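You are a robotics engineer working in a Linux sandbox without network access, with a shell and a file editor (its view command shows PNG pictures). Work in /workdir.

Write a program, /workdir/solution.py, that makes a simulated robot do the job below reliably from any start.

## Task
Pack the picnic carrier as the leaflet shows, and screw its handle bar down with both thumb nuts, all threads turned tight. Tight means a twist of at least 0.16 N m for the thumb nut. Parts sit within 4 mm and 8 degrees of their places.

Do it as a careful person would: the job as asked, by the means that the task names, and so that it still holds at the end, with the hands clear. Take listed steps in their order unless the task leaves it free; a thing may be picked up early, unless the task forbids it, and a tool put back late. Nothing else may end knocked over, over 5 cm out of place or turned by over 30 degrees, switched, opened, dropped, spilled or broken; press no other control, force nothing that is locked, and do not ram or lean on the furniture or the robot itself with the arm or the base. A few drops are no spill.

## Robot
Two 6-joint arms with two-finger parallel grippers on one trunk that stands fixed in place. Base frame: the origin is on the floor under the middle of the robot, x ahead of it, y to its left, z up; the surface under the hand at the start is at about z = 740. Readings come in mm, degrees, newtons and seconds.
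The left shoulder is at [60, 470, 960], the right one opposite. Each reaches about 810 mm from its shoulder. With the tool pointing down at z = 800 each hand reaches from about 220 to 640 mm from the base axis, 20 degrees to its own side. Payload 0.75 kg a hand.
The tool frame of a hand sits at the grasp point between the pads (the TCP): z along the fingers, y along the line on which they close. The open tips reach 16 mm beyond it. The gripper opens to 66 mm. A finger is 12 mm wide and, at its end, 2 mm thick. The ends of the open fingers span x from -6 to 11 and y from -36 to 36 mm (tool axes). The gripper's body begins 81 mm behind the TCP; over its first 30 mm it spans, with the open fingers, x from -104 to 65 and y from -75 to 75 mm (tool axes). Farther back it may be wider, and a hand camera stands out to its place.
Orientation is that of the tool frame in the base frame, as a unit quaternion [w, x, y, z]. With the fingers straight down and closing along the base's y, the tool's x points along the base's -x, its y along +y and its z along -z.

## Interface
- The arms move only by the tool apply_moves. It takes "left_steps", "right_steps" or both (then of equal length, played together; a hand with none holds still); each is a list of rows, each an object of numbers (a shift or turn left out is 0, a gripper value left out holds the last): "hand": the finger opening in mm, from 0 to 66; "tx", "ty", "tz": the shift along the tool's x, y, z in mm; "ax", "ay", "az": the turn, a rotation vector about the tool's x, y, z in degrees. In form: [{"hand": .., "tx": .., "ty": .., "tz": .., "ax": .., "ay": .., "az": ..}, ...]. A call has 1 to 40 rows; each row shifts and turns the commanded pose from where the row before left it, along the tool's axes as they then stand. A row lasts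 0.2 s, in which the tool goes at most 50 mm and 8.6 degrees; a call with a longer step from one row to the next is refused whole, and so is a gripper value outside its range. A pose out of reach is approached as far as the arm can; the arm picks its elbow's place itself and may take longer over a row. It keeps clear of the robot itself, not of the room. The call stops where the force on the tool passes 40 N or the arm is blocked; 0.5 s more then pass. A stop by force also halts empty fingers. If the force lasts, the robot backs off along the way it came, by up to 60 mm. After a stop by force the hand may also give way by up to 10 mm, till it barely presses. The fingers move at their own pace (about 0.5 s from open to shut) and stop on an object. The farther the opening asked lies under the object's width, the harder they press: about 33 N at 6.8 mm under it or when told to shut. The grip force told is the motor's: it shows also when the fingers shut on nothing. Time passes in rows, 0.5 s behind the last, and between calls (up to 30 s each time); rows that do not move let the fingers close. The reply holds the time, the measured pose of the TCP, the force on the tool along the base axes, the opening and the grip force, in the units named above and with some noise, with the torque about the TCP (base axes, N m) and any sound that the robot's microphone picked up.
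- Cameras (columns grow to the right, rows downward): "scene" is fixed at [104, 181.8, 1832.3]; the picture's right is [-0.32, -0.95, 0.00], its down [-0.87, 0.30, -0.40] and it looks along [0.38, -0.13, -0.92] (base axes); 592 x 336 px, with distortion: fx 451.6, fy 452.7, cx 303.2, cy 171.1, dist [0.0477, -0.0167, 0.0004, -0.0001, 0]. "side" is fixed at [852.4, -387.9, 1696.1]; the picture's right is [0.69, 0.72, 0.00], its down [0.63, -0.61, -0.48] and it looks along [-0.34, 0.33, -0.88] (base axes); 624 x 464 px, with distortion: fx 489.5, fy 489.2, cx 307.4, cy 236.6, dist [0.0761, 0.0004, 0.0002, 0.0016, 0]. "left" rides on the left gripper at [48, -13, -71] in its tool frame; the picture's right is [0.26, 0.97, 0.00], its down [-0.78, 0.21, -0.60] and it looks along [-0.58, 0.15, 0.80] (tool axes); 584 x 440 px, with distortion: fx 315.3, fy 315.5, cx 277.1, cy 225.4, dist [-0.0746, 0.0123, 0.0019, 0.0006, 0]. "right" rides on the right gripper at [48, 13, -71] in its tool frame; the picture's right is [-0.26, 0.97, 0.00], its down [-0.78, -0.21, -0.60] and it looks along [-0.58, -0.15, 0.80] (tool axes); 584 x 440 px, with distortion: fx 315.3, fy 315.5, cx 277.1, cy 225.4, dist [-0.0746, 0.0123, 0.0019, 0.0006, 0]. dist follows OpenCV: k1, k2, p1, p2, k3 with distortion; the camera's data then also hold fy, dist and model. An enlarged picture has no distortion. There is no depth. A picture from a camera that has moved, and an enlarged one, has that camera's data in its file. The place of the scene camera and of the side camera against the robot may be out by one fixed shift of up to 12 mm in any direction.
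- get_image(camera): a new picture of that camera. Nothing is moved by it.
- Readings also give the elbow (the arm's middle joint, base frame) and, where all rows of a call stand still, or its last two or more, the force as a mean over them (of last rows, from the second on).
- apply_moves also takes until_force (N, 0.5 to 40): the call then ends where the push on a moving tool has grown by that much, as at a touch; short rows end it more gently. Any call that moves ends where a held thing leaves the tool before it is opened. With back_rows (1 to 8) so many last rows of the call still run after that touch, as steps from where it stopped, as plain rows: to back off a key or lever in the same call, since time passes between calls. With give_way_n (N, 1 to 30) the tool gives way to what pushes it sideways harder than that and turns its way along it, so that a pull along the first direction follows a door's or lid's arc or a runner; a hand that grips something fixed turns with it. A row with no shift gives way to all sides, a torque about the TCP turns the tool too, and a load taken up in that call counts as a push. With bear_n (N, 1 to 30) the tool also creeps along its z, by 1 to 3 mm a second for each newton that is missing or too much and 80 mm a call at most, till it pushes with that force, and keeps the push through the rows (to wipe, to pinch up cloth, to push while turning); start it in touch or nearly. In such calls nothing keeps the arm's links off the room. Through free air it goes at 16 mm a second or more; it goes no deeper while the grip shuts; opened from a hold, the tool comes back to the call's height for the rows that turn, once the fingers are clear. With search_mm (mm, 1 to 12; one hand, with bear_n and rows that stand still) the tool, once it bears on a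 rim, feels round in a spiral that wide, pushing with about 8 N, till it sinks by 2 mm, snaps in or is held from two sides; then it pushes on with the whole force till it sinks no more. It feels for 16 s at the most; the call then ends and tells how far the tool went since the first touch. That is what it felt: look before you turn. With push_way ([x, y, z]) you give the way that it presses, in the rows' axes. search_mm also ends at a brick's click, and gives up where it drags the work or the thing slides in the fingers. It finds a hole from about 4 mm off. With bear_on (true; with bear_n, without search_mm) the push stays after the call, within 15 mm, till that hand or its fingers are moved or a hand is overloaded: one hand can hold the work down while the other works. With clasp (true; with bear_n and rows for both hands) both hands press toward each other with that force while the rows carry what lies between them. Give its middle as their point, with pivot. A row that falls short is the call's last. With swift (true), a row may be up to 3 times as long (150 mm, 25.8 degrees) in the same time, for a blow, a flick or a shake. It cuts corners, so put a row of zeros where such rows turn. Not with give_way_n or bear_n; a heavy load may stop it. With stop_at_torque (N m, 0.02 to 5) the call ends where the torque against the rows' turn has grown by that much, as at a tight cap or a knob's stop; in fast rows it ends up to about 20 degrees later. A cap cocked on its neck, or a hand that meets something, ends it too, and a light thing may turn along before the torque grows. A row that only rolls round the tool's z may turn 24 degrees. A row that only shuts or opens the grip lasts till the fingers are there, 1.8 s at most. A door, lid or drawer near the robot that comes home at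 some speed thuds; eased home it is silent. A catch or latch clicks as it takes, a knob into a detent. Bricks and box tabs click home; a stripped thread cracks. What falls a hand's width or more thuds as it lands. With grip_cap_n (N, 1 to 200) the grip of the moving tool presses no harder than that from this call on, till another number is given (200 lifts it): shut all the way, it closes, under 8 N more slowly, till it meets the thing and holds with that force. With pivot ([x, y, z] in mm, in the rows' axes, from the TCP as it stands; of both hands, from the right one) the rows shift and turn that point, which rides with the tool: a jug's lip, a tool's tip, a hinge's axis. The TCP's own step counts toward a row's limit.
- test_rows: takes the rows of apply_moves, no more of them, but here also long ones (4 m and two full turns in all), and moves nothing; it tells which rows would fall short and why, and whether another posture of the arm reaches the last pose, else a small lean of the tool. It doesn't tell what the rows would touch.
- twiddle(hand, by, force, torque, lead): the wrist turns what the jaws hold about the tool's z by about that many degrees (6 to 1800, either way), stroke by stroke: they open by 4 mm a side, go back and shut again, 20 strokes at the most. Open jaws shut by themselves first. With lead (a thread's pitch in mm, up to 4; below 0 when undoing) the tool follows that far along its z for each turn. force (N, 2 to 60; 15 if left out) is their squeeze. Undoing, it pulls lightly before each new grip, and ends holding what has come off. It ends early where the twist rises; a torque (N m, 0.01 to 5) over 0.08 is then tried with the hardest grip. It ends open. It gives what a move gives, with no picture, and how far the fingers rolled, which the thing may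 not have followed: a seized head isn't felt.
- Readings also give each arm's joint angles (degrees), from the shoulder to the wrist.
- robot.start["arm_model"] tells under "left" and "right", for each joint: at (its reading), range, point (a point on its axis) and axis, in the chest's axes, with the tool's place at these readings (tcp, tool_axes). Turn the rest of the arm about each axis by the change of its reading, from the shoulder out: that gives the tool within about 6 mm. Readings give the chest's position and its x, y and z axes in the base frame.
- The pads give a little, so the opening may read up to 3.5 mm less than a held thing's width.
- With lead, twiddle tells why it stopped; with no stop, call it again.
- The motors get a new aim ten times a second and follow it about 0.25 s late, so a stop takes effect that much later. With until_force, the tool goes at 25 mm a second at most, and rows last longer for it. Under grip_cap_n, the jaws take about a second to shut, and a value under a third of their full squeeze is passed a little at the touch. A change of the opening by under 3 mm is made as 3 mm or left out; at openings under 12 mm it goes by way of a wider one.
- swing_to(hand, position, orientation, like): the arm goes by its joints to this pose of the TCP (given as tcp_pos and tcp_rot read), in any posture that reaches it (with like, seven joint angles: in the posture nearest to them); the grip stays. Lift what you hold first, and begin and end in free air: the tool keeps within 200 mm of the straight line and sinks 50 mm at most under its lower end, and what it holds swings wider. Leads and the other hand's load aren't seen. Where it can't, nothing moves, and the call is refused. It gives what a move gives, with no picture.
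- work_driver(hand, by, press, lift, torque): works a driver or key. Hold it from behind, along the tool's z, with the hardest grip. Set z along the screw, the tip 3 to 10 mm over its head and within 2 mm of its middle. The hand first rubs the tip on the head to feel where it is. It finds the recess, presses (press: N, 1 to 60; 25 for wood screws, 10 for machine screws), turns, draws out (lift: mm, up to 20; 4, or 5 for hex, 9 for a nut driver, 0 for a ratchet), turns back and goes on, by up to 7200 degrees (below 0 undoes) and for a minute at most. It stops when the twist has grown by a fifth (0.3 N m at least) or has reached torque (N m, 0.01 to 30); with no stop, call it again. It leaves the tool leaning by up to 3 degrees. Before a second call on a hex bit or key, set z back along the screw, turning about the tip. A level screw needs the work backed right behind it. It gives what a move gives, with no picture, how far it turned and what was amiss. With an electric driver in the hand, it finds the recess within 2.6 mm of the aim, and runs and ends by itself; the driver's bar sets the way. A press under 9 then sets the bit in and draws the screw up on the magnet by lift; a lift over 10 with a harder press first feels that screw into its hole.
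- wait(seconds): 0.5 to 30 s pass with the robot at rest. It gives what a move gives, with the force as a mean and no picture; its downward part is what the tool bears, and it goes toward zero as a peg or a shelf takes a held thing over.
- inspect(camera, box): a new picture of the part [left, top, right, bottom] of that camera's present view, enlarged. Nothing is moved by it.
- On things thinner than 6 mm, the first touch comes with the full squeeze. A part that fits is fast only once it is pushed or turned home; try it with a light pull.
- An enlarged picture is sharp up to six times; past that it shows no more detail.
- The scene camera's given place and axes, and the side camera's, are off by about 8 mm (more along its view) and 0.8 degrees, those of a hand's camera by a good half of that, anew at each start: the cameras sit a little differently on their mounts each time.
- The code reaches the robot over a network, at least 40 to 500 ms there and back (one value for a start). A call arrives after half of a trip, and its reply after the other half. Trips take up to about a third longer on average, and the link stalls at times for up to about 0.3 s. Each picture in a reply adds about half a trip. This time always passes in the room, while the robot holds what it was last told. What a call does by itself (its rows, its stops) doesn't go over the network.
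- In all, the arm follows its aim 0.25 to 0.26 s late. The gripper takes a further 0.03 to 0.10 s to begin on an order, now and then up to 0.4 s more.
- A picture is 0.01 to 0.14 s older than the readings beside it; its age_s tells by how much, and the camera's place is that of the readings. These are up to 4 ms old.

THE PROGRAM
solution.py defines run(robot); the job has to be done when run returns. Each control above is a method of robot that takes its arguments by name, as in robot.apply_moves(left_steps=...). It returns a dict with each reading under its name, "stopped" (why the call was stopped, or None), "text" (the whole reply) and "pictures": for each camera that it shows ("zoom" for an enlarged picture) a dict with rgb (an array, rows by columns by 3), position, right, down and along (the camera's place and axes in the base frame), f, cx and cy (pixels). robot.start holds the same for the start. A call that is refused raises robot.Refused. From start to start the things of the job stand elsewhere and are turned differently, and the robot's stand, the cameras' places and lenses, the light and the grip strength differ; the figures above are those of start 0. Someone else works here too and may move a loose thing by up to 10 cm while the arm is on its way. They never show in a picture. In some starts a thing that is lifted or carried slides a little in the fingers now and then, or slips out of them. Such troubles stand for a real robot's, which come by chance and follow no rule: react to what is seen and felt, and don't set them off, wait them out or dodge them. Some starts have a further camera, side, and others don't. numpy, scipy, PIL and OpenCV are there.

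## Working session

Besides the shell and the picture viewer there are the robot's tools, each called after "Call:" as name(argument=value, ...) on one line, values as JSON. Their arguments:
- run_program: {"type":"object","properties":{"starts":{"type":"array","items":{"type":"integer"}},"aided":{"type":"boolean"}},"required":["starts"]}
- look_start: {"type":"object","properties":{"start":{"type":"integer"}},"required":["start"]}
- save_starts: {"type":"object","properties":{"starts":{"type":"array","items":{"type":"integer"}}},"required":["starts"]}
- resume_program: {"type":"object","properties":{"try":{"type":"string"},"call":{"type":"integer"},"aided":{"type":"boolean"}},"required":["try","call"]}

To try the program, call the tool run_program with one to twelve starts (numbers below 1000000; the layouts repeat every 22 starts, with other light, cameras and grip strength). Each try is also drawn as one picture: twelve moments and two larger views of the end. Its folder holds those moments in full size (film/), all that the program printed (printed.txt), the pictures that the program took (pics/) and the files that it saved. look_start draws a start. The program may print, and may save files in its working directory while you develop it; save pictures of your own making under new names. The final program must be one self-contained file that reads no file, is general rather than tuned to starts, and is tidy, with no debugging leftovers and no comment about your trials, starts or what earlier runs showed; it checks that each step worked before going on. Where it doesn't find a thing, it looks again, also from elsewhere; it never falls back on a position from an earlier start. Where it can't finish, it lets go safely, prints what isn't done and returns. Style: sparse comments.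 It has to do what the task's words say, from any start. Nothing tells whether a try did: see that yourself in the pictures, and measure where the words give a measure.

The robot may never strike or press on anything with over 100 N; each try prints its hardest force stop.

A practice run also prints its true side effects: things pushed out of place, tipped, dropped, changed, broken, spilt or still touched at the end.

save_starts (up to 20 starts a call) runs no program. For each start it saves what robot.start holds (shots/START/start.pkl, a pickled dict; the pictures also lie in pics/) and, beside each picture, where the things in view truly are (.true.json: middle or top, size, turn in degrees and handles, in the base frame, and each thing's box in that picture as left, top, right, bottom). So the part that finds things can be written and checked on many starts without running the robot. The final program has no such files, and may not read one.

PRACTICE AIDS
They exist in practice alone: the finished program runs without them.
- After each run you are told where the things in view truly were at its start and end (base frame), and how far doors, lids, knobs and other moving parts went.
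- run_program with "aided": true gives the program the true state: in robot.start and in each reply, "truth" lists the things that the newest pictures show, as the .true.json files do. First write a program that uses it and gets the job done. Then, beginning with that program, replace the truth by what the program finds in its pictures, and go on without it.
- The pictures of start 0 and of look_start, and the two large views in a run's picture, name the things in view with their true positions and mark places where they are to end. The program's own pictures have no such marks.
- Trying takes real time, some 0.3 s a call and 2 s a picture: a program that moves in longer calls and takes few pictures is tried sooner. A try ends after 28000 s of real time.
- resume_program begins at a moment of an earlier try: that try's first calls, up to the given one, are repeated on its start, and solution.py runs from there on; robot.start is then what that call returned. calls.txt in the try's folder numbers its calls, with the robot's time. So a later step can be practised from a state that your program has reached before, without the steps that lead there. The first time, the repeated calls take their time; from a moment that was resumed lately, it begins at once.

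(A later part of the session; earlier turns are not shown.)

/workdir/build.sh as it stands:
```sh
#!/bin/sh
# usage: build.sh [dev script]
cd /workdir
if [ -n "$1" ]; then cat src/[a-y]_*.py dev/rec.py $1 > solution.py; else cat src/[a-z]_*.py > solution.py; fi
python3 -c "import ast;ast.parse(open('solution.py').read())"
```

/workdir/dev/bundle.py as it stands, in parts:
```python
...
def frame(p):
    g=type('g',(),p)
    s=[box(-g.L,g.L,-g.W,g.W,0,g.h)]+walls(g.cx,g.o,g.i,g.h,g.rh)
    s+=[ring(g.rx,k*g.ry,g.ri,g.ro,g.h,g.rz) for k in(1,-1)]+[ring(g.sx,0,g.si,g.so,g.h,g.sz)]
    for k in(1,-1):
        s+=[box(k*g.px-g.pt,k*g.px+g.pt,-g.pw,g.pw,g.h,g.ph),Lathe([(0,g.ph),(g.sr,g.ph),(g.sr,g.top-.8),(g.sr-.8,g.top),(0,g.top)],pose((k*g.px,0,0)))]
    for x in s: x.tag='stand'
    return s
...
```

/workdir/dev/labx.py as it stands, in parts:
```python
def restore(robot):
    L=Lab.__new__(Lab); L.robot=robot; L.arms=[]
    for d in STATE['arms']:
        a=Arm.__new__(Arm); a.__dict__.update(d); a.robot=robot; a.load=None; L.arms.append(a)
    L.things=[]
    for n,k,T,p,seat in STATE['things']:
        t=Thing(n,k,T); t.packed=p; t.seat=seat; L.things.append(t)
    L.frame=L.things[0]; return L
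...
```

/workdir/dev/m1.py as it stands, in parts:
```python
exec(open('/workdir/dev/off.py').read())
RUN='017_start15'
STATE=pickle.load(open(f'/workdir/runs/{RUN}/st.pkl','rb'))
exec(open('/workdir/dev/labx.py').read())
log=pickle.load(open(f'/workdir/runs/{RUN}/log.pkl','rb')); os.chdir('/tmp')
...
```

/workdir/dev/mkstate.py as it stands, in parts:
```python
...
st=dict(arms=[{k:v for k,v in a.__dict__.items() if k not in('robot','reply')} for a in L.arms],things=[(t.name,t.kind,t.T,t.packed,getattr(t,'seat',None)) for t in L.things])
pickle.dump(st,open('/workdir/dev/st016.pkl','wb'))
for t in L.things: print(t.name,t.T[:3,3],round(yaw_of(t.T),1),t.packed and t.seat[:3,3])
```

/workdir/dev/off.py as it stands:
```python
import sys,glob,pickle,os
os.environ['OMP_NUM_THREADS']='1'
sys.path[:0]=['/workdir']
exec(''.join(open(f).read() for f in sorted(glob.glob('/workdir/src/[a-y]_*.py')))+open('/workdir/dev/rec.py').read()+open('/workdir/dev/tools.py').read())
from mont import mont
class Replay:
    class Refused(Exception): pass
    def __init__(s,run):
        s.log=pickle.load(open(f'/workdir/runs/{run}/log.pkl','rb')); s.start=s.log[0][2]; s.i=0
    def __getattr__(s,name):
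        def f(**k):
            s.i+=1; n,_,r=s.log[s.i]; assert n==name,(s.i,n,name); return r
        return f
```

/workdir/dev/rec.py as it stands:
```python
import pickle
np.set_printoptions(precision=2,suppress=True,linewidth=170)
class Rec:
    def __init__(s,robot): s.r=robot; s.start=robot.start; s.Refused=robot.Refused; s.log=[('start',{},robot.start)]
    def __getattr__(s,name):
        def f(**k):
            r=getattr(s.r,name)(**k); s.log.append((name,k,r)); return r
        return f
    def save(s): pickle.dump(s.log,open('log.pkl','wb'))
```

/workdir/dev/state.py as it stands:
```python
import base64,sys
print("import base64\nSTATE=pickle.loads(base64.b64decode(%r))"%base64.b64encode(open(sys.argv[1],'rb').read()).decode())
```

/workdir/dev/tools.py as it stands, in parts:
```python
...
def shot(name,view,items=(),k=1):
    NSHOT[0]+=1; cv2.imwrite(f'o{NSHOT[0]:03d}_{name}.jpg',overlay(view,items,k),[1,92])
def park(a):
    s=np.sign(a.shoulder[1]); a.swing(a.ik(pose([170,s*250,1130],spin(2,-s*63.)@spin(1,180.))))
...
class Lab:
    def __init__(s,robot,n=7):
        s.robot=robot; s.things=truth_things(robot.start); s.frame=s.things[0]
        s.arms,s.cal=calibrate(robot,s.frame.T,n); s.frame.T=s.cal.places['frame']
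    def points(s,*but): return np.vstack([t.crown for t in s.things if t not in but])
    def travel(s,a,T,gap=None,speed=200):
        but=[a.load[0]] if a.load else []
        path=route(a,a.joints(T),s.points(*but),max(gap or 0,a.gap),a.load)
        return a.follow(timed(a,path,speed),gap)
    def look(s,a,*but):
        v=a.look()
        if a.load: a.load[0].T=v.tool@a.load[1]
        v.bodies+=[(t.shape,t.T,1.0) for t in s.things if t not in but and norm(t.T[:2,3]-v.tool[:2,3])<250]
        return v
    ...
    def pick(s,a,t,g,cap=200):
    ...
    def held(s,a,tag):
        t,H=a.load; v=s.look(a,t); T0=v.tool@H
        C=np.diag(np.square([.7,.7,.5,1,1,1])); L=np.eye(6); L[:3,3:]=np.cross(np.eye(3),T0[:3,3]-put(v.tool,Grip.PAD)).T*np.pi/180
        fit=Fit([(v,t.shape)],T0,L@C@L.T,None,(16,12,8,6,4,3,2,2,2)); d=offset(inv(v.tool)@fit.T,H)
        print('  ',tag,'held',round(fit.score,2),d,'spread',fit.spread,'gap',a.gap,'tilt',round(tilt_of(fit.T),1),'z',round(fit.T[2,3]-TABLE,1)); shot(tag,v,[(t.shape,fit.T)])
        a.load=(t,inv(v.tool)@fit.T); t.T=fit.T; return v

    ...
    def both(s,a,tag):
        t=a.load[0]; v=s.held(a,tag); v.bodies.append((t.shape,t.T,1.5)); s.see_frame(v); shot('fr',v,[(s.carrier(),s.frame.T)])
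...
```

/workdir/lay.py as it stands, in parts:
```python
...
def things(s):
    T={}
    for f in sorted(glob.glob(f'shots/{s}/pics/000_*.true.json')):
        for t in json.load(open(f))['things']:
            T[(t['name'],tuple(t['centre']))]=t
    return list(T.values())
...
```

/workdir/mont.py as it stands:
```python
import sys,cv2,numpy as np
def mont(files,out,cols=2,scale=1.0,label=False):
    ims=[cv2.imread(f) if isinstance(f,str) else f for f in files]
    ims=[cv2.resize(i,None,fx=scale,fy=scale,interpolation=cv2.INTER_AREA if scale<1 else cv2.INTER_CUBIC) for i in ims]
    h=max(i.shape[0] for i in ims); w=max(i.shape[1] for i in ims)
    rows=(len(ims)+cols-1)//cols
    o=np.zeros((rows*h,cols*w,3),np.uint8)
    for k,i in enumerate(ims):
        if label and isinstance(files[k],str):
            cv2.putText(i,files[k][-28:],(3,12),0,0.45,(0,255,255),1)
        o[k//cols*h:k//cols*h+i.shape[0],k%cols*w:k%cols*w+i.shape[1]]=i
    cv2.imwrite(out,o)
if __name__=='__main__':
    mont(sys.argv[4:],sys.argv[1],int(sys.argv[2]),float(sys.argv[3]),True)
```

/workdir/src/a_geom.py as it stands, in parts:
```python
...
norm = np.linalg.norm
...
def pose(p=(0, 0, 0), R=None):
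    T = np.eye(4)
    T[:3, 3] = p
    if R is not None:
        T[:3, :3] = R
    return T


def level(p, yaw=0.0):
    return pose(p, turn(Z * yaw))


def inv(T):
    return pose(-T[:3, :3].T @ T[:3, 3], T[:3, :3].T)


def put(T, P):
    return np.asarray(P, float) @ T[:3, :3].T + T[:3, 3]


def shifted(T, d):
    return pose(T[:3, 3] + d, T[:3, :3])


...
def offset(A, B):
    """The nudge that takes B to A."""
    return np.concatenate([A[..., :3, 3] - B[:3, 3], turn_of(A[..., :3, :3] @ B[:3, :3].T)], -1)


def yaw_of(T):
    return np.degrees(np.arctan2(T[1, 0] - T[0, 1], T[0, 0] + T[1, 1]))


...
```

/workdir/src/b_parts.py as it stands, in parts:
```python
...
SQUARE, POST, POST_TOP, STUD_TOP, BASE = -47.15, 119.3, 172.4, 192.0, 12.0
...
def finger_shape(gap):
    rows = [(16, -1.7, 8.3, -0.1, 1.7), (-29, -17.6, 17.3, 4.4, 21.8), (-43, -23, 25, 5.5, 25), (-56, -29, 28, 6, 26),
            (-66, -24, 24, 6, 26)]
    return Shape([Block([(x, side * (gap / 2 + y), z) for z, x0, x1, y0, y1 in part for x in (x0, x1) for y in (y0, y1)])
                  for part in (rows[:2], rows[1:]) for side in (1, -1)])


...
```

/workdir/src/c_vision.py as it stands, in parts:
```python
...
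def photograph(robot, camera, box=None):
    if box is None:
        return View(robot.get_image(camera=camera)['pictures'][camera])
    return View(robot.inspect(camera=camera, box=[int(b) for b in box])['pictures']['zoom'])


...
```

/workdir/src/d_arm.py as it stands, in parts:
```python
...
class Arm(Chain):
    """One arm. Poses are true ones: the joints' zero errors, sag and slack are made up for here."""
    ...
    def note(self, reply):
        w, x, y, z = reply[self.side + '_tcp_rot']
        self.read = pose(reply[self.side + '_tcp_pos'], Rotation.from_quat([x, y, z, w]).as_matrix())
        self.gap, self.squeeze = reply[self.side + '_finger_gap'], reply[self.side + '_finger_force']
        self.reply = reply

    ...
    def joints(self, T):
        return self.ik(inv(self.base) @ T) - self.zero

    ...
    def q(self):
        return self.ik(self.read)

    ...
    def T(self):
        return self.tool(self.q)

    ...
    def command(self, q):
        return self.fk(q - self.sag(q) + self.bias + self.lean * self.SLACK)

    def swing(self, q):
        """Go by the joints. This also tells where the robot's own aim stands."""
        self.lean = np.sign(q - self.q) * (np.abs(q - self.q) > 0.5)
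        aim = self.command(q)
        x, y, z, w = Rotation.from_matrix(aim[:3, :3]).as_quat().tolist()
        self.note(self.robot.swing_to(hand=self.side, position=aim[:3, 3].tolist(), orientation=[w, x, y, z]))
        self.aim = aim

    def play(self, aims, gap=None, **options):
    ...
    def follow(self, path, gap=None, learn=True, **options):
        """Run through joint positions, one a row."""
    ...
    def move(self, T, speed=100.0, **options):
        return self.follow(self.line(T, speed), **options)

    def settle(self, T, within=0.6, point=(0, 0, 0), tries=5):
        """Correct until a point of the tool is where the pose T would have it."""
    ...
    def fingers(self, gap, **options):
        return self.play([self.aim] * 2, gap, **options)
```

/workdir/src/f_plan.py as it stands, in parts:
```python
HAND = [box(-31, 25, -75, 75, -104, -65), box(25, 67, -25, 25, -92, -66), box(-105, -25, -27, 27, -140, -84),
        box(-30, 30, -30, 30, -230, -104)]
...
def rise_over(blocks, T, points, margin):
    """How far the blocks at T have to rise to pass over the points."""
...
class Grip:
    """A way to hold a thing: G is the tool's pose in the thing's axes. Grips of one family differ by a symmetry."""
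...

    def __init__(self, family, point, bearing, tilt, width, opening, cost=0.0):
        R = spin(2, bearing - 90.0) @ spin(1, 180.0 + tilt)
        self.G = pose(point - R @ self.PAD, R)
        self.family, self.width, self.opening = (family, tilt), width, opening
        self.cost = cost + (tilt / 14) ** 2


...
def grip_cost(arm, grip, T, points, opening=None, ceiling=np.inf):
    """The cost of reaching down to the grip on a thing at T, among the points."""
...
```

View /tmp/m.png

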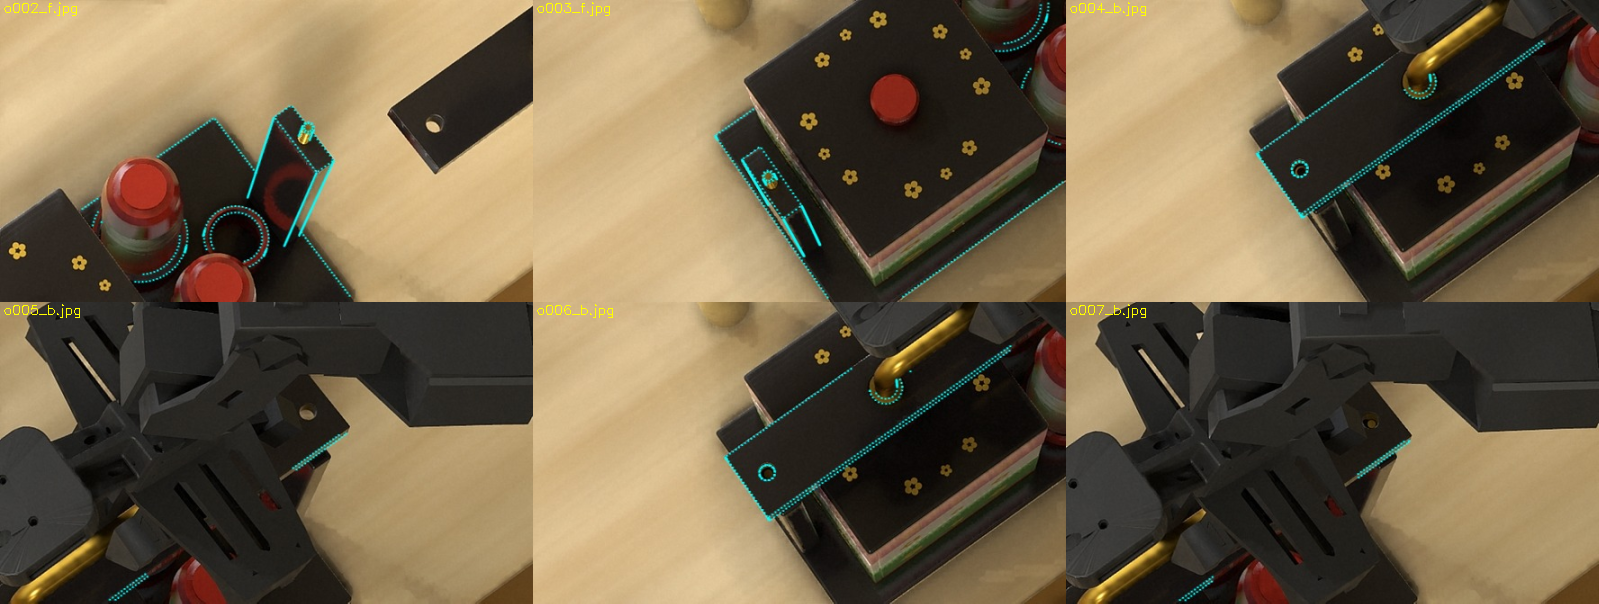

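```bash
cd /workdir && python3 - <<'EOF'
p='/workdir/src/f_plan.py'; s=open(p).read()
s=s.replace("def __init__(self, family, point, bearing, tilt, width, opening, cost=0.0):","def __init__(self, family, point, bearing, tilt, width, opening, cost=0.0, pad=PAD):").replace("pose(point - R @ self.PAD, R)","pose(point - R @ pad, R)")
open(p,'w').write(s)
EOF
cat > dev/y8.py <<'EOF'
def run(robot):
    robot=Rec(robot)
    try:
        L=restore(robot); b,a=L.arms; t=L.things[11]; a.note(robot.start); b.note(robot.start); F=L.frame.T; a.lean[:]=0; a.aim=a.command(a.q)
        a.fingers(24); a.play([shifted(a.aim,60*Z)]); a.swing(a.q)
        t.packed=True; t.seat=pose((0,0,POST_TOP)); t.T=F@t.seat
        t=L.things[13]; P=L.points(t); gs=[Grip(0,(0,0,9.5),float(x),0,27,47,pad=(0,0,10)) for x in range(0,360,15)]
        g=min(gs,key=lambda g:grip_cost(a,g,t.T,P)+abs(a.joints(t.T@g.G)[5])/100)
        L.pick(a,t,g,15)
        seat=pose((POST,0,STUD_TOP)); g2=min(gs,key=lambda g:abs(a.joints(F@seat@g.G)[5]+110)); yaw=yaw_of(F@seat@g2.G@a.load[1])
        goal=lambda up,w=0: level(put(L.frame.T,(POST,0,STUD_TOP+up)),yaw-w)@inv(a.load[1])
        rel=lambda: offset(inv(L.frame.T)@a.T@a.load[1],seat)[:3]
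        L.travel(a,goal(40)); L.both(a,'hover'); a.move(goal(30),40); L.both(a,'hover'); a.move(goal(2),30); a.settle(goal(2),.5,a.load[1][:3,3]); print('aligned',rel(),a.q)
        a.move(goal(-5),15,learn=False); print('down',rel()); L.held(a,'down')
        a.follow(a.joints(np.array([goal(-5,w) for w in np.linspace(0,240,31)])),learn=False); print('turned',rel(),a.q,a.reply['text'][-300:]); L.held(a,'turned')
        for k in range(4):
            r=robot.twiddle(hand=a.side,by=1800,force=15,torque=.2,lead=1); a.note(r); print('TW',rel(),a.gap,[l for l in r['text'].split('\n') if not l.startswith(('left','right','chest'))]); L.held(a,'tw')
            if r['stopped'] or 'tight' in r['text']: break
    finally: robot.save()
EOF
./build.sh "dev/tools.py /tmp/state.py dev/labx.py dev/y8.py"
```

```text
(no output)
```

Call:
resume_program(try="021_start15", call=352)

```text
start 15: the program ran to its end; ended at 663 s after 32 calls; force stops 0; side effects: picnic bar is still touched; picture: runs/022_start15/film.png
truly, at the start (base frame, mm): carrier frame middle [352.0, 39.0, 836.0], turned -90.0 degrees; green tier middle [623.0, 435.0, 763.0], turned 158.0 degrees; white tier middle [369.0, 450.0, 763.0], turned -79.0 degrees; pink tier middle [469.0, 261.0, 763.0], turned -106.0 degrees; cross divider middle [367.0, -155.0, 755.0], turned -90.0 degrees; tier lid middle [319.0, 268.0, 754.0], turned -90.0 degrees; sake flask middle [504.0, -82.0, 798.0], turned 88.0 degrees; sake cup middle [510.0, -199.0, 754.0], turned 10.0 degrees; sake flask middle [597.0, 140.0, 798.0], turned 125.0 degrees; sake cup middle [376.0, -267.0, 754.0], turned -105.0 degrees; spice shaker middle [481.0, 118.0, 780.0], turned 58.0 degrees; handle bar middle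 [409.0, -443.0, 765.0], turned 47.0 degrees; thumb nut middle [742.0, -277.0, 748.0], turned 45.0 degrees; thumb nut middle [622.0, -385.0, 748.0], turned -4.0 degrees
truly, at the end (base frame, mm): carrier frame middle [352.0, 39.0, 836.0], turned -90.0 degrees; green tier middle [352.0, 86.0, 778.0], turned 180.0 degrees; white tier middle [352.0, 85.0, 820.0], turned -90.0 degrees; pink tier middle [352.0, 85.0, 862.0], turned 180.0 degrees; tier lid middle [351.0, 85.0, 895.0], turned -90.0 degrees; sake flask middle [319.0, -8.0, 812.0], turned -105.0 degrees; sake cup middle [320.0, -7.0, 864.0], turned 48.0 degrees; sake flask middle [385.0, -9.0, 812.0], turned -180.0 degrees; sake cup middle [385.0, -7.0, 864.0], turned -43.0 degrees; spice shaker middle [481.0, 118.0, 780.0], turned 58.0 degrees; handle bar middle [353.0, 39.0, 938.0], turned 90.0 degrees; thumb nut middle [742.0, -277.0, 748.0], turned 45.0 degrees; thumb nut middle [352.0, -80.0, 936.0], turned -90.0 degrees
thumb nut seen 0.41 [-0.99 -0.35  0.   -0.   -0.   -0.  ] [0.48 0.37 0.59 0.15 0.15 8.  ]
  grip 25.5 14.3 [ 0.65 -0.88  0.26 -0.13 -0.12 -0.42] None
   shut held 0.17 [-0.1  -0.23 -0.07 -0.04 -0.03  0.02] spread [0.41 0.37 0.45 0.96 0.95 1.  ] gap 25.5 tilt 0.1 z 0.3
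   lift held 0.21 [-0.16 -0.35 -0.09 -0.05 -0.03  0.04] spread [0.38 0.36 0.44 0.96 0.92 1.  ] gap 25.5 tilt 0.6 z 22.1
   hover held 0.44 [-0.15 -0.36 -0.03 -0.06  0.11  0.04] spread [0.29 0.31 0.4  0.89 0.83 1.  ] gap 25.5 tilt 0.3 z 233.9
     frame 0.44 [-0.82  0.55  0.05 -0.03  0.05 -0.25] [0.34 0.42 0.55 0.14 0.12 0.15]
   hover held 0.45 [-0.04 -0.06  0.01 -0.01  0.04  0.01] spread [0.29 0.29 0.4  0.88 0.83 1.  ] gap 25.5 tilt 0.5 z 221.5
     frame 0.48 [-0.76 -0.26 -0.08  0.02  0.02  0.46] [0.29 0.42 0.5  0.15 0.11 0.16]
aligned [ 0.1  -0.27  2.39] [  52.78   37.76   61.29    1.49   80.2  -110.89]
down [-0.79  0.33 -0.82]
   down held 0.46 [ 0.05 -0.01  0.01  0.    0.02  0.  ] spread [0.28 0.3  0.4  0.88 0.84 1.  ] gap 25.5 tilt 0.4 z 191.7
turned [ 0.54  0.72 -3.77] [ 52.9   38.51  61.24   0.93  80.11 129.41] ight_finger_force: 14.5
right_joint angles: [52.9, 27.3, 0.0, 72.5, 1.0, 80.1, 129.4]
right_elbow: [175.1, -317.9, 1199.1]
right joints allow a turn about the tool's z of: [40.0, -300.0]
chest position: [-0.1, -0.1, 960.2]
chest axes: [[1.0, 0.0, 0.0001], [0.0, 1.0, 0.0001], [-0.0001, -0.0001, 1.0]]
   turned held 0.48 [ 0.   -0.16  0.02 -0.01  0.13  0.02] spread [0.26 0.33 0.39 0.81 0.91 1.  ] gap 25.5 tilt 0.1 z 188.6
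TW [ -0.97  -1.49 -22.04] 65.9 ['time: 595.5', 'fingers rolled: 1.0', 'strokes: 2']
   tw held 0.04 [-0.    0.02 -0.    0.01 -0.   -0.  ] spread [0.54 0.57 0.49 0.99 0.99 1.  ] gap 65.9 tilt 0.8 z 170.8
TW [ -2.3   -2.76 -41.46] 45.8 ['time: 663.2', 'fingers rolled: 2.0', 'strokes: 3', 'stopped: the arm has no room for the strokes']
   tw held 0.0 [0. 0. 0. 0. 0. 0.] spread [99. 99. 99. 99. 99. 99.] gap 45.8 tilt 2.3 z 151.0
```

```bash
cd /workdir && python3 - <<'EOF'
import pickle
log=pickle.load(open('runs/022_start15/log.pkl','rb'))
for i,(n,k,r) in enumerate(log):
    if n=='twiddle' or (i+2<len(log) and log[i+2][0]=='twiddle' and n=='apply_moves'): print(i,n,[l for l in r['text'].split('\n') if not l.startswith(('left','chest'))],r['stopped'],[x for x in r if not x.startswith(('left','right','chest'))])
EOF
cd runs/022_start15; tail -9 calls.txt; ls film; python3 ../../mont.py /tmp/m.png 4 0.8 o001* o003* o005* o007* o008* o009* o010* o011*
```

```text
27 apply_moves ['time: 532.1', 'right_tcp_pos: [351.0, -80.0, 948.8]', 'right_tcp_rot: [-0.008, 0.62, 0.784, 0.001]', 'right_ft_force: [-2.4, -2.1, 1.7]', 'right_wrist_torque: [0.06, 0.03, 0.09]', 'right_finger_gap: 25.5', 'right_finger_force: 14.5', 'right_joint angles: [52.9, 27.3, 0.0, 72.5, 1.0, 80.1, 129.4]', 'right_elbow: [175.1, -317.9, 1199.1]', "right joints allow a turn about the tool's z of: [40.0, -300.0]"] None ['stopped', 'text', 'time', 'pictures']
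29 twiddle ['time: 595.5', 'right_tcp_pos: [349.2, -78.6, 930.6]', 'right_tcp_rot: [-0.016, 0.878, 0.478, -0.009]', 'right_ft_force: [-4.9, -4.6, 0.3]', 'right_mean force: [-3.75, -4.13, 0.85]', 'right_wrist_torque: [0.05, -0.05, 0.08]', 'right_finger_gap: 65.9', 'right_finger_force: 0.0', 'right_joint angles: [52.7, 28.3, 0.0, 74.4, 2.2, 77.5, 175.0]', 'right_elbow: [178.0, -315.0, 1195.9]', 'fingers rolled: 1.0', 'strokes: 2'] None ['stopped', 'text', 'time', 'fingers rolled', 'strokes', 'pictures']
31 twiddle ['time: 663.2', 'right_tcp_pos: [348.4, -77.1, 911.2]', 'right_tcp_rot: [-0.021, 0.877, 0.479, -0.021]', 'right_ft_force: [0.2, 2.6, 3.5]', 'right_mean force: [0.56, 1.83, 3.79]', 'right_wrist_torque: [-0.04, -0.12, 0.23]', 'right_finger_gap: 45.8', 'right_finger_force: 12.6', 'right_joint angles: [52.4, 30.1, 0.0, 75.2, 3.3, 75.9, 174.3]', 'right_elbow: [183.1, -310.2, 1190.0]', 'fingers rolled: 2.0', 'strokes: 3', 'stopped: the arm has no room for the strokes'] the arm has no room for the strokes ['stopped', 'text', 'time', 'fingers rolled', 'strokes', 'pictures']
376 523.4 s apply_moves
377 524.8 s apply_moves
378 524.9 s get_image
379 532.1 s apply_moves
380 532.2 s get_image
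381 595.5 s twiddle
382 595.6 s get_image
383 663.2 s twiddle
384 663.3 s get_image
00_458s.png
01_458s.png
02_483s.png
03_483s.png
04_509s.png
05_509s.png
06_595s.png
07_595s.png
08_663s.png
09_663s.png
10_663s.png
11_663s.png
```

View /tmp/m.png

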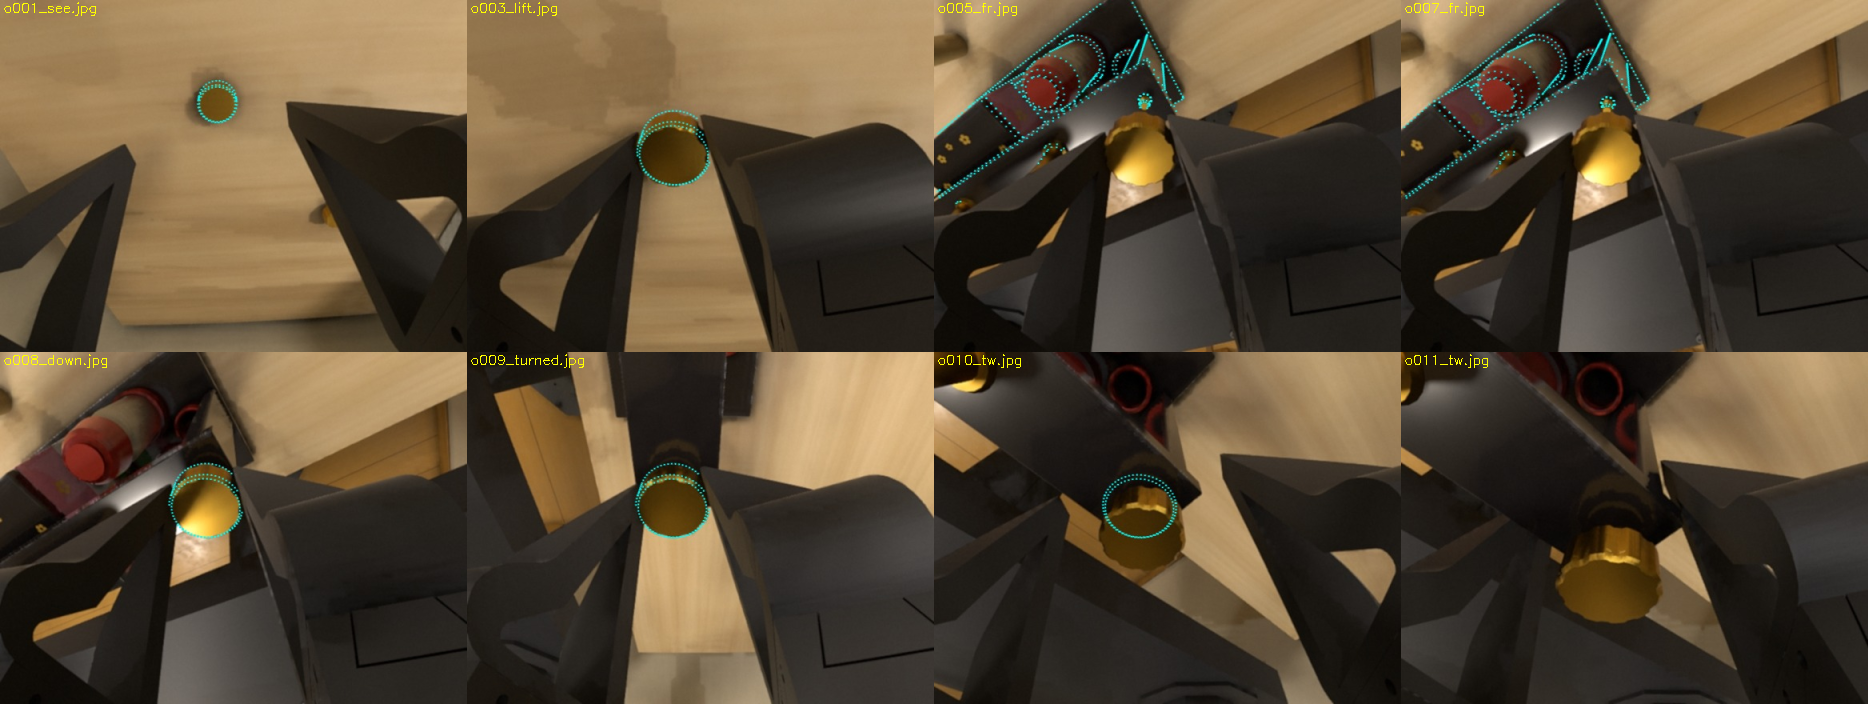

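```bash
cd /workdir && cat > dev/y9.py <<'EOF'
def run(robot):
    robot=Rec(robot)
    try:
        L=restore(robot); b,a=L.arms; a.note(robot.start); b.note(robot.start); F=L.frame.T; a.lean[:]=0
        def mv(rows,tag,**k):
            a.note(robot.apply_moves(right_steps=rows,**k)); r=a.reply
            print(tag,round(r['time'],1),put(inv(F),a.T[:3,3]),round(a.q[5],1),'tq',round(-r['right_wrist_torque'][2],2),'gap',a.gap,a.squeeze,r['stopped'],[l for l in r['text'].split('\n') if not l.startswith(('left','right','chest','time','stopped'))])
        for s in range(12):
            back=a.q[5]+140
            mv([{'hand':36}]+[{'az':-back/13}]*13+[{'tz':.7},{'hand':0},{}],'back',grip_cap_n=15)
            mv([{'az':20}]*14,'turn',stop_at_torque=.12)
            if a.reply['stopped']: break
        mv([{'hand':36}]+[{'az':-(a.q[5]+100)/13}]*13+[{'hand':0},{}],'back',grip_cap_n=15)
        for k in range(14): mv([{'az':2},{},{}],'step')
        mv([{'hand':36},{'tz':-30},{'tz':-30}],'off'); L.look(a); shot('end',a.look(),[])
    finally: robot.save()
EOF
./build.sh "dev/tools.py /tmp/state.py dev/labx.py dev/y9.py"
```

```text
(no output)
```

Call:
resume_program(try="022_start15", call=380)

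```text
start 15: the program ran to its end; ended at 635 s after 34 calls; force stops 0; side effects: none; picture: runs/023_start15/film.png
truly, at the start (base frame, mm): carrier frame middle [352.0, 39.0, 836.0], turned -90.0 degrees; green tier middle [623.0, 435.0, 763.0], turned 158.0 degrees; white tier middle [369.0, 450.0, 763.0], turned -79.0 degrees; pink tier middle [469.0, 261.0, 763.0], turned -106.0 degrees; cross divider middle [367.0, -155.0, 755.0], turned -90.0 degrees; tier lid middle [319.0, 268.0, 754.0], turned -90.0 degrees; sake flask middle [504.0, -82.0, 798.0], turned 88.0 degrees; sake cup middle [510.0, -199.0, 754.0], turned 10.0 degrees; sake flask middle [597.0, 140.0, 798.0], turned 125.0 degrees; sake cup middle [376.0, -267.0, 754.0], turned -105.0 degrees; spice shaker middle [481.0, 118.0, 780.0], turned 58.0 degrees; handle bar middle [409.0, -443.0, 765.0], turned 47.0 degrees; thumb nut middle [742.0, -277.0, 748.0], turned 45.0 degrees; thumb nut middle [622.0, -385.0, 748.0], turned -4.0 degrees
truly, at the end (base frame, mm): carrier frame middle [370.0, 53.0, 836.0], turned -80.0 degrees; green tier middle [362.0, 100.0, 778.0], turned -170.0 degrees; white tier middle [362.0, 99.0, 820.0], turned -80.0 degrees; pink tier middle [362.0, 98.0, 862.0], turned -170.0 degrees; tier lid middle [361.0, 97.0, 895.0], turned -80.0 degrees; sake flask middle [346.0, 2.0, 812.0], turned -95.0 degrees; sake cup middle [347.0, 2.0, 864.0], turned 58.0 degrees; sake flask middle [411.0, 12.0, 812.0], turned -169.0 degrees; sake cup middle [410.0, 13.0, 864.0], turned -34.0 degrees; spice shaker middle [481.0, 118.0, 780.0], turned 58.0 degrees; handle bar middle [370.0, 54.0, 938.0], turned 99.0 degrees; thumb nut middle [742.0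, -277.0, 748.0], turned 45.0 degrees; thumb nut middle [389.0, -64.0, 931.0], turned 40.0 degrees
back 537.4 [118.64   1.13 208.22] -139.5 tq 0.01 gap 25.5 12.7 None []
turn 542.0 [117.85   0.53 207.09] 139.9 tq -0.14 gap 25.5 13.0 None []
back 547.2 [118.95   1.74 207.33] -139.3 tq 0.02 gap 25.8 14.4 None []
turn 551.9 [118.05   0.74 206.4 ] 139.9 tq -0.11 gap 25.5 13.7 None []
back 556.7 [118.95   1.43 206.32] -139.1 tq 0.11 gap 26.2 13.2 None []
turn 561.0 [118.46   0.83 205.7 ] 139.8 tq -0.13 gap 26.2 12.8 None []
back 565.6 [118.86   2.53 205.71] -139.1 tq 0.05 gap 26.0 12.5 None []
turn 570.2 [117.56   0.74 204.99] 140.2 tq -0.1 gap 25.8 14.4 None []
back 575.5 [118.66   2.43 204.62] -139.1 tq -0.03 gap 25.5 13.0 None []
turn 580.1 [117.97   1.04 204.  ] 139.8 tq -0.12 gap 25.5 13.0 None []
back 585.1 [118.97   2.53 203.82] -138.9 tq 0.11 gap 25.8 12.5 None []
turn 589.8 [118.07   1.34 203.21] 140.1 tq -0.1 gap 25.5 14.8 None []
back 594.8 [118.77   2.03 202.92] -139.1 tq -0.03 gap 26.0 13.8 None []
turn 599.0 [118.48   1.33 202.5 ] 140.2 tq -0.11 gap 26.0 13.7 None []
back 604.2 [118.68   3.13 202.32] -139.5 tq 0.07 gap 26.0 13.2 None []
turn 611.0 [108.85  -9.81 201.88] 96.5 tq -0.04 gap 0.0 23.6 stopped in row 12 (right hand): the held thing left the tool; the commanded pose is now the measured one []
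back 616.1 [108.64 -12.3  202.67] -99.8 tq 0.07 gap 0.0 20.0 None []
step 617.3 [108.54 -12.09 203.17] -98.4 tq -0.09 gap 0.0 20.3 None []
step 618.5 [108.64 -11.8  203.17] -96.2 tq -0.12 gap 0.0 20.1 None []
step 619.8 [108.54 -11.7  203.27] -94.5 tq -0.12 gap 0.0 20.3 None []
step 621.0 [108.44 -11.5  203.27] -92.2 tq -0.1 gap 0.0 20.6 None []
step 622.2 [108.34 -11.3  203.27] -90.2 tq -0.09 gap 0.0 19.9 None []
step 623.5 [107.94 -10.8  203.46] -88.4 tq -0.1 gap 0.0 20.0 None []
step 624.8 [107.44 -10.4  203.36] -86.3 tq -0.1 gap 0.0 20.1 None []
step 626.1 [107.44 -10.5  202.86] -84.4 tq -0.07 gap 0.0 19.8 None []
step 627.3 [107.84 -10.7  202.76] -82.4 tq -0.09 gap 0.0 19.9 None []
step 628.5 [108.34 -10.81 202.66] -80.4 tq -0.07 gap 0.0 20.4 None []
step 629.8 [107.84 -10.3  202.66] -78.3 tq -0.08 gap 0.0 20.1 None []
step 631.0 [108.44 -10.7  202.67] -76.4 tq -0.1 gap 0.0 20.4 None []
step 632.2 [107.94 -10.51 202.66] -74.3 tq -0.11 gap 0.0 20.3 None []
step 633.4 [108.34 -10.7  202.67] -72.1 tq -0.05 gap 0.0 20.4 None []
off 634.9 [109.57 -10.76 251.  ] -72.0 tq -0.08 gap 35.9 0.0 None []
```

```bash
cd /workdir && cat > dev/y9.py <<'EOF'
def run(robot):
    robot=Rec(robot)
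    try:
        L=restore(robot); b,a=L.arms; a.note(robot.start); b.note(robot.start); F=L.frame.T; a.lean[:]=0
        def mv(rows,**k):
            a.note(robot.apply_moves(right_steps=rows,**k)); r=a.reply
            print(put(inv(F),a.T[:3,3]).round(1),round(a.q[5],1),round(r['right_wrist_torque'][2],2),a.gap,r['stopped'] or '',*[l for l in r['text'].split('\n') if not l.startswith(('left','right','chest','time','stopped'))]); return r['right_wrist_torque'][2]
        p0=a.T[:3,3]; tq=0
        while a.q[5]<150 and norm(a.T[:3,3]-p0)<6 and tq<.7:
            tq=mv([{'az':12 if tq<.16 else 2}])
        mv([{'az':-2}]); mv([{'hand':36},{'tz':-30},{'tz':-30}])
    finally: robot.save()
EOF
./build.sh "dev/tools.py /tmp/state.py dev/labx.py dev/y9.py"; grep " 604.2 s" runs/023_start15/calls.txt
```

```text
395 604.2 s apply_moves
```

Call:
resume_program(try="023_start15", call=395)

```text
start 15: the program ran to its end; ended at 653 s after 56 calls; force stops 0; side effects: none; picture: runs/024_start15/film.png
truly, at the start (base frame, mm): carrier frame middle [352.0, 39.0, 836.0], turned -90.0 degrees; green tier middle [623.0, 435.0, 763.0], turned 158.0 degrees; white tier middle [369.0, 450.0, 763.0], turned -79.0 degrees; pink tier middle [469.0, 261.0, 763.0], turned -106.0 degrees; cross divider middle [367.0, -155.0, 755.0], turned -90.0 degrees; tier lid middle [319.0, 268.0, 754.0], turned -90.0 degrees; sake flask middle [504.0, -82.0, 798.0], turned 88.0 degrees; sake cup middle [510.0, -199.0, 754.0], turned 10.0 degrees; sake flask middle [597.0, 140.0, 798.0], turned 125.0 degrees; sake cup middle [376.0, -267.0, 754.0], turned -105.0 degrees; spice shaker middle [481.0, 118.0, 780.0], turned 58.0 degrees; handle bar middle [409.0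, -443.0, 765.0], turned 47.0 degrees; thumb nut middle [742.0, -277.0, 748.0], turned 45.0 degrees; thumb nut middle [622.0, -385.0, 748.0], turned -4.0 degrees
truly, at the end (base frame, mm): carrier frame middle [353.0, 39.0, 836.0], turned -89.0 degrees; green tier middle [353.0, 86.0, 778.0], turned -179.0 degrees; white tier middle [353.0, 85.0, 820.0], turned -89.0 degrees; pink tier middle [353.0, 85.0, 862.0], turned -179.0 degrees; tier lid middle [353.0, 85.0, 895.0], turned -89.0 degrees; sake flask middle [321.0, -8.0, 812.0], turned -104.0 degrees; sake cup middle [323.0, -8.0, 864.0], turned 49.0 degrees; sake flask middle [387.0, -8.0, 812.0], turned -179.0 degrees; sake cup middle [387.0, -6.0, 864.0], turned -43.0 degrees; spice shaker middle [481.0, 118.0, 780.0], turned 58.0 degrees; handle bar middle [354.0, 39.0, 938.0], turned 91.0 degrees; thumb nut middle [742.0, -277.0, 748.0], turned 45.0 degrees; thumb nut middle [354.0, -80.0, 931.0], turned 30.0 degrees
[119.    3.3 202.4] -127.9 0.09 26.0 
[119.6   3.1 202.4] -116.2 0.13 26.0 
[120.    3.1 202.3] -104.1 0.17 26.0 
[120.    3.1 202.3] -102.0 0.17 26.0 
[120.1   3.1 202.3] -100.0 0.14 26.0 
[120.1   3.1 202.2] -88.1 0.12 26.0 
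[120.5   2.9 202.1] -76.1 0.15 26.0 
[120.6   2.5 202. ] -64.0 0.15 26.0 
[120.7   2.1 202. ] -52.0 0.22 26.0 
[120.7   2.1 202. ] -50.2 0.22 26.0 
[120.7   2.1 201.9] -48.0 0.27 26.0 
[120.8   2.1 201.9] -46.2 0.29 26.0 
[121.1   2.1 201.9] -44.0 0.29 26.2 
[121.6   1.9 202. ] -41.8 0.21 26.0 
[122.    1.7 202. ] -40.0 0.22 25.6 
[122.3   1.6 201.9] -38.0 0.22 25.5 
[122.7   1.5 201.9] -35.8 0.22 25.5 
[123.    1.4 202. ] -34.2 0.29 25.3 
[122.9   1.6 201.9] -31.6 0.1 25.5 
[120.9   1.9 201.6] -20.4 0.32 25.6 
[120.9   1.8 201.6] -18.3 0.3 25.8 
[120.6   1.8 201.6] -16.1 0.28 25.8 
[121.    1.6 201.6] -14.0 0.27 26.0 
[121.    1.5 201.6] -12.0 0.34 26.0 
[121.2   1.4 201.6] -10.1 0.32 26.0 
[121.5   1.  201.7] -8.2 0.21 25.8 
[121.9   0.6 201.7] -6.0 0.21 25.6 
[121.9   0.2 201.9] -4.0 0.21 25.5 
[121.8   0.1 201.9] -1.7 0.07 25.5 
[120.4   0.8 201.7] 9.7 0.22 25.6 
[120.    1.2 201.7] 12.1 0.23 25.6 
[120.1   1.1 201.7] 14.2 0.3 25.8 
[120.2   0.9 201.7] 15.8 0.26 25.8 
[120.    0.9 201.6] 17.8 0.29 26.0 
[120.2   0.5 201.7] 19.9 0.3 26.0 
[120.3   0.3 201.6] 21.8 0.3 26.0 
[120.3  -0.2 201.6] 24.1 0.21 25.8 
[120.3  -0.5 201.6] 26.0 0.23 25.6 
[120.4  -0.8 201.6] 27.9 0.23 25.5 
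[120.4  -1.1 201.6] 29.8 0.23 25.5 
[120.3  -1.6 201.7] 32.0 0.31 25.3 
[120.1  -1.4 201.7] 34.0 0.16 25.5 
[119.9  -1.2 201.6] 36.0 0.2 25.6 
[119.8  -0.8 201.6] 37.8 0.17 25.5 
[119.6  -0.4 201.5] 40.0 0.22 25.5 
[119.5   0.  201.5] 41.8 0.22 25.6 
[119.6   0.3 201.6] 44.1 0.25 25.6 
[119.6  -0.1 201.6] 46.1 0.27 25.6 
[119.3   0.3 201.5] 48.1 0.24 25.8 
[119.4   0.  201.5] 49.9 0.25 25.8 
[119.2  -0.4 201.6] 51.9 0.27 25.8 
[119.   -0.5 201.5] 53.8 0.27 25.8 
[118.8  -0.9 201.4] 56.0 0.14 25.6 
[117.7  -3.  201.5] 67.6 0.26 25.3 
[117.6  -3.1 201.5] 67.0 -0.12 25.1 
[118.   -1.3 249.1] 66.7 -0.02 35.9
```

```bash
cd /workdir && cat > dev/y9.py <<'EOF'
def run(robot):
    robot=Rec(robot)
    try:
        L=restore(robot); b,a=L.arms; a.note(robot.start); b.note(robot.start); F=L.frame.T; a.lean[:]=0
        def mv(rows,**k):
            a.note(robot.apply_moves(right_steps=rows,**k)); r=a.reply
            print(put(inv(F),a.T[:3,3]).round(1),round(a.q[5],1),round(r['right_wrist_torque'][2],2),a.gap,a.squeeze,r['stopped'] or '',*[l for l in r['text'].split('\n') if not l.startswith(('left','right','chest','time','stopped'))]); return r['right_wrist_torque'][2]
        mv([{'hand':34}]); mv([{'hand':0},{}],grip_cap_n=200)
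        mv([{'az':15}]*9,stop_at_torque=.08)
        for k in range(16): mv([{'az':1}])
        mv([{'az':-2}]); mv([{'hand':36},{'tz':-30},{'tz':-30}])
    finally: robot.save()
EOF
./build.sh "dev/tools.py /tmp/state.py dev/labx.py dev/y9.py"
```

```text
(no output)
```

Call:
resume_program(try="023_start15", call=395)

```text
start 15: the program ran to its end; ended at 626 s after 21 calls; force stops 0; side effects: none; picture: runs/025_start15/film.png
truly, at the start (base frame, mm): carrier frame middle [352.0, 39.0, 836.0], turned -90.0 degrees; green tier middle [623.0, 435.0, 763.0], turned 158.0 degrees; white tier middle [369.0, 450.0, 763.0], turned -79.0 degrees; pink tier middle [469.0, 261.0, 763.0], turned -106.0 degrees; cross divider middle [367.0, -155.0, 755.0], turned -90.0 degrees; tier lid middle [319.0, 268.0, 754.0], turned -90.0 degrees; sake flask middle [504.0, -82.0, 798.0], turned 88.0 degrees; sake cup middle [510.0, -199.0, 754.0], turned 10.0 degrees; sake flask middle [597.0, 140.0, 798.0], turned 125.0 degrees; sake cup middle [376.0, -267.0, 754.0], turned -105.0 degrees; spice shaker middle [481.0, 118.0, 780.0], turned 58.0 degrees; handle bar middle [409.0, -443.0, 765.0], turned 47.0 degrees; thumb nut middle [742.0, -277.0, 748.0], turned 45.0 degrees; thumb nut middle [622.0, -385.0, 748.0], turned -4.0 degrees
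truly, at the end (base frame, mm): carrier frame middle [353.0, 39.0, 836.0], turned -90.0 degrees; green tier middle [352.0, 86.0, 778.0], turned -180.0 degrees; white tier middle [353.0, 85.0, 820.0], turned -90.0 degrees; pink tier middle [353.0, 85.0, 862.0], turned -180.0 degrees; tier lid middle [352.0, 85.0, 895.0], turned -89.0 degrees; sake flask middle [321.0, -8.0, 812.0], turned -104.0 degrees; sake cup middle [322.0, -7.0, 864.0], turned 48.0 degrees; sake flask middle [387.0, -8.0, 812.0], turned -179.0 degrees; sake cup middle [386.0, -6.0, 864.0], turned -43.0 degrees; spice shaker middle [481.0, 118.0, 780.0], turned 58.0 degrees; handle bar middle [353.0, 39.0, 938.0], turned 90.0 degrees; thumb nut middle [742.0, -277.0, 748.0], turned 45.0 degrees; thumb nut middle [354.0, -80.0, 931.0], turned 28.0 degrees
[118.6   3.3 202.4] -139.5 0.01 34.0 0.0 
[118.7   3.3 202.3] -139.6 0.0 25.6 30.2 
[121.8   2.  202.2] -46.4 -0.21 25.3 30.2 stopped in row 7 (right hand): the torque grew by the amount asked; the commanded pose is now the measured one
[121.9   2.  202.2] -46.4 0.21 25.3 30.2 
[121.9   1.9 202.2] -45.8 0.36 25.3 30.1 
[122.    1.9 202.2] -44.9 0.34 25.3 29.8 
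[122.2   1.9 202.2] -43.6 0.37 25.3 29.8 
[122.2   2.  202.1] -42.9 0.4 25.3 30.2 
[122.5   2.1 202.1] -41.6 0.44 25.3 30.0 
[122.6   2.1 202.1] -40.7 0.4 25.3 29.8 
[122.8   1.9 202.1] -39.4 0.15 25.1 29.9 
[122.9   1.9 202. ] -38.0 0.23 25.1 29.8 
[123.    1.9 202. ] -37.5 0.25 25.1 29.7 
[123.3   1.8 202. ] -36.4 0.31 24.9 30.2 
[123.6   1.6 202. ] -35.2 0.2 24.9 29.8 
[123.8   1.5 202. ] -34.4 0.24 24.9 30.5 
[124.    1.3 202.1] -33.3 0.26 24.5 29.5 
[124.3   1.2 202.3] -32.4 0.26 24.5 29.9 
[124.5   1.  202.3] -31.3 0.22 24.3 30.2 
[124.6   1.2 202.3] -32.1 -0.2 24.3 30.3 
[122.8   2.7 251.9] -32.6 -0.08 36.3 0.1
```

```bash
cd /workdir && cat > dev/m2.py <<'EOF'
exec(open('/workdir/dev/off.py').read())
STATE=pickle.load(open(f'/workdir/dev/st016.pkl','rb'))
exec(open('/workdir/dev/labx.py').read())
L=restore(None); F=L.frame.T
P=put(inv(F),np.vstack([t.crown for t in L.things[:6]]))
def margin(T,gap):
    for m in (10,8,6,5,4,3,2,1,0):
        if not max(rise_over(finger_shape(gap).solids,T,P,m),rise_over(HAND,T,P,m)): return m
    return -1
for name,h,gap,pad in (('peg',76,18,(3,0,12.5)),('body',66,35,(3,0,12)),('body',64,35,(3,0,10))):
  for early in (0,5,10):
    res=[]
    for tilt in (0,6,10,14,20,30,42,55,-6,-10,-14,-20,-30,-42,-55):
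        r=[(margin(pose((91,0,14+early))@Grip(0,(0,0,h),float(a),tilt,0,0,pad=np.array(pad)).G,gap),a) for a in range(0,360,15)]
        m=max(r)[0]
        if m>=2: res.append((tilt,m,[a for mm,a in r if mm>=max(2,m-1)]))
    print(name,h,early,res)
EOF
python3 dev/m2.py; cd runs/016_start15; python3 - <<'EOF'
import cv2,glob
im=cv2.imread('/workdir/runs/017_start15/o004_w.jpg'); 
EOF
ls /workdir/runs/007_start10/pics | head -40 | tr '\n' ' '
```

```text
peg 76 0 []
peg 76 5 [(-10, 3, [90]), (-14, 4, [75, 90, 105])]
peg 76 10 [(-10, 3, [90]), (-14, 8, [90])]
body 66 0 [(-55, 2, [270])]
body 66 5 [(-55, 2, [270])]
body 66 10 [(-55, 2, [270])]
body 64 0 [(-55, 2, [270])]
body 64 5 [(-55, 2, [270])]
body 64 10 [(-55, 2, [270])]
000_left.json 000_left.png 000_right.json 000_right.png 000_scene.json 000_scene.png 000_side.json 000_side.png 003_scene.json 003_scene.png 004_zoom.json 004_zoom.png 005_zoom.json 005_zoom.png 006_zoom.json 006_zoom.png 007_zoom.json 007_zoom.png 008_zoom.json 008_zoom.png 009_zoom.json 009_zoom.png 010_zoom.json 010_zoom.png 011_zoom.json 011_zoom.png 012_zoom.json 012_zoom.png 013_zoom.json 013_zoom.png 014_zoom.json 014_zoom.png 015_zoom.json 015_zoom.png 016_zoom.json 016_zoom.png 017_zoom.json 017_zoom.png 018_side.json 018_side.png 
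```

```bash
cd /workdir && cat > dev/z1.py <<'EOF'
def run(robot):
    robot=Rec(robot)
    try:
        arms=[Arm(robot,h) for h in('left','right')]
        for a in arms: park(a)
        v=photograph(robot,'scene'); size=v.size*.37
        for i in range(3):
            for j in range(3):
                c=(v.size-size)*[i/2,j/2]; photograph(robot,'scene',np.r_[c,c+size])
        if 'side' in robot.start['pictures']: photograph(robot,'side')
    finally: robot.save()
EOF
./build.sh "dev/tools.py dev/z1.py"
```

```text
(no output)
```

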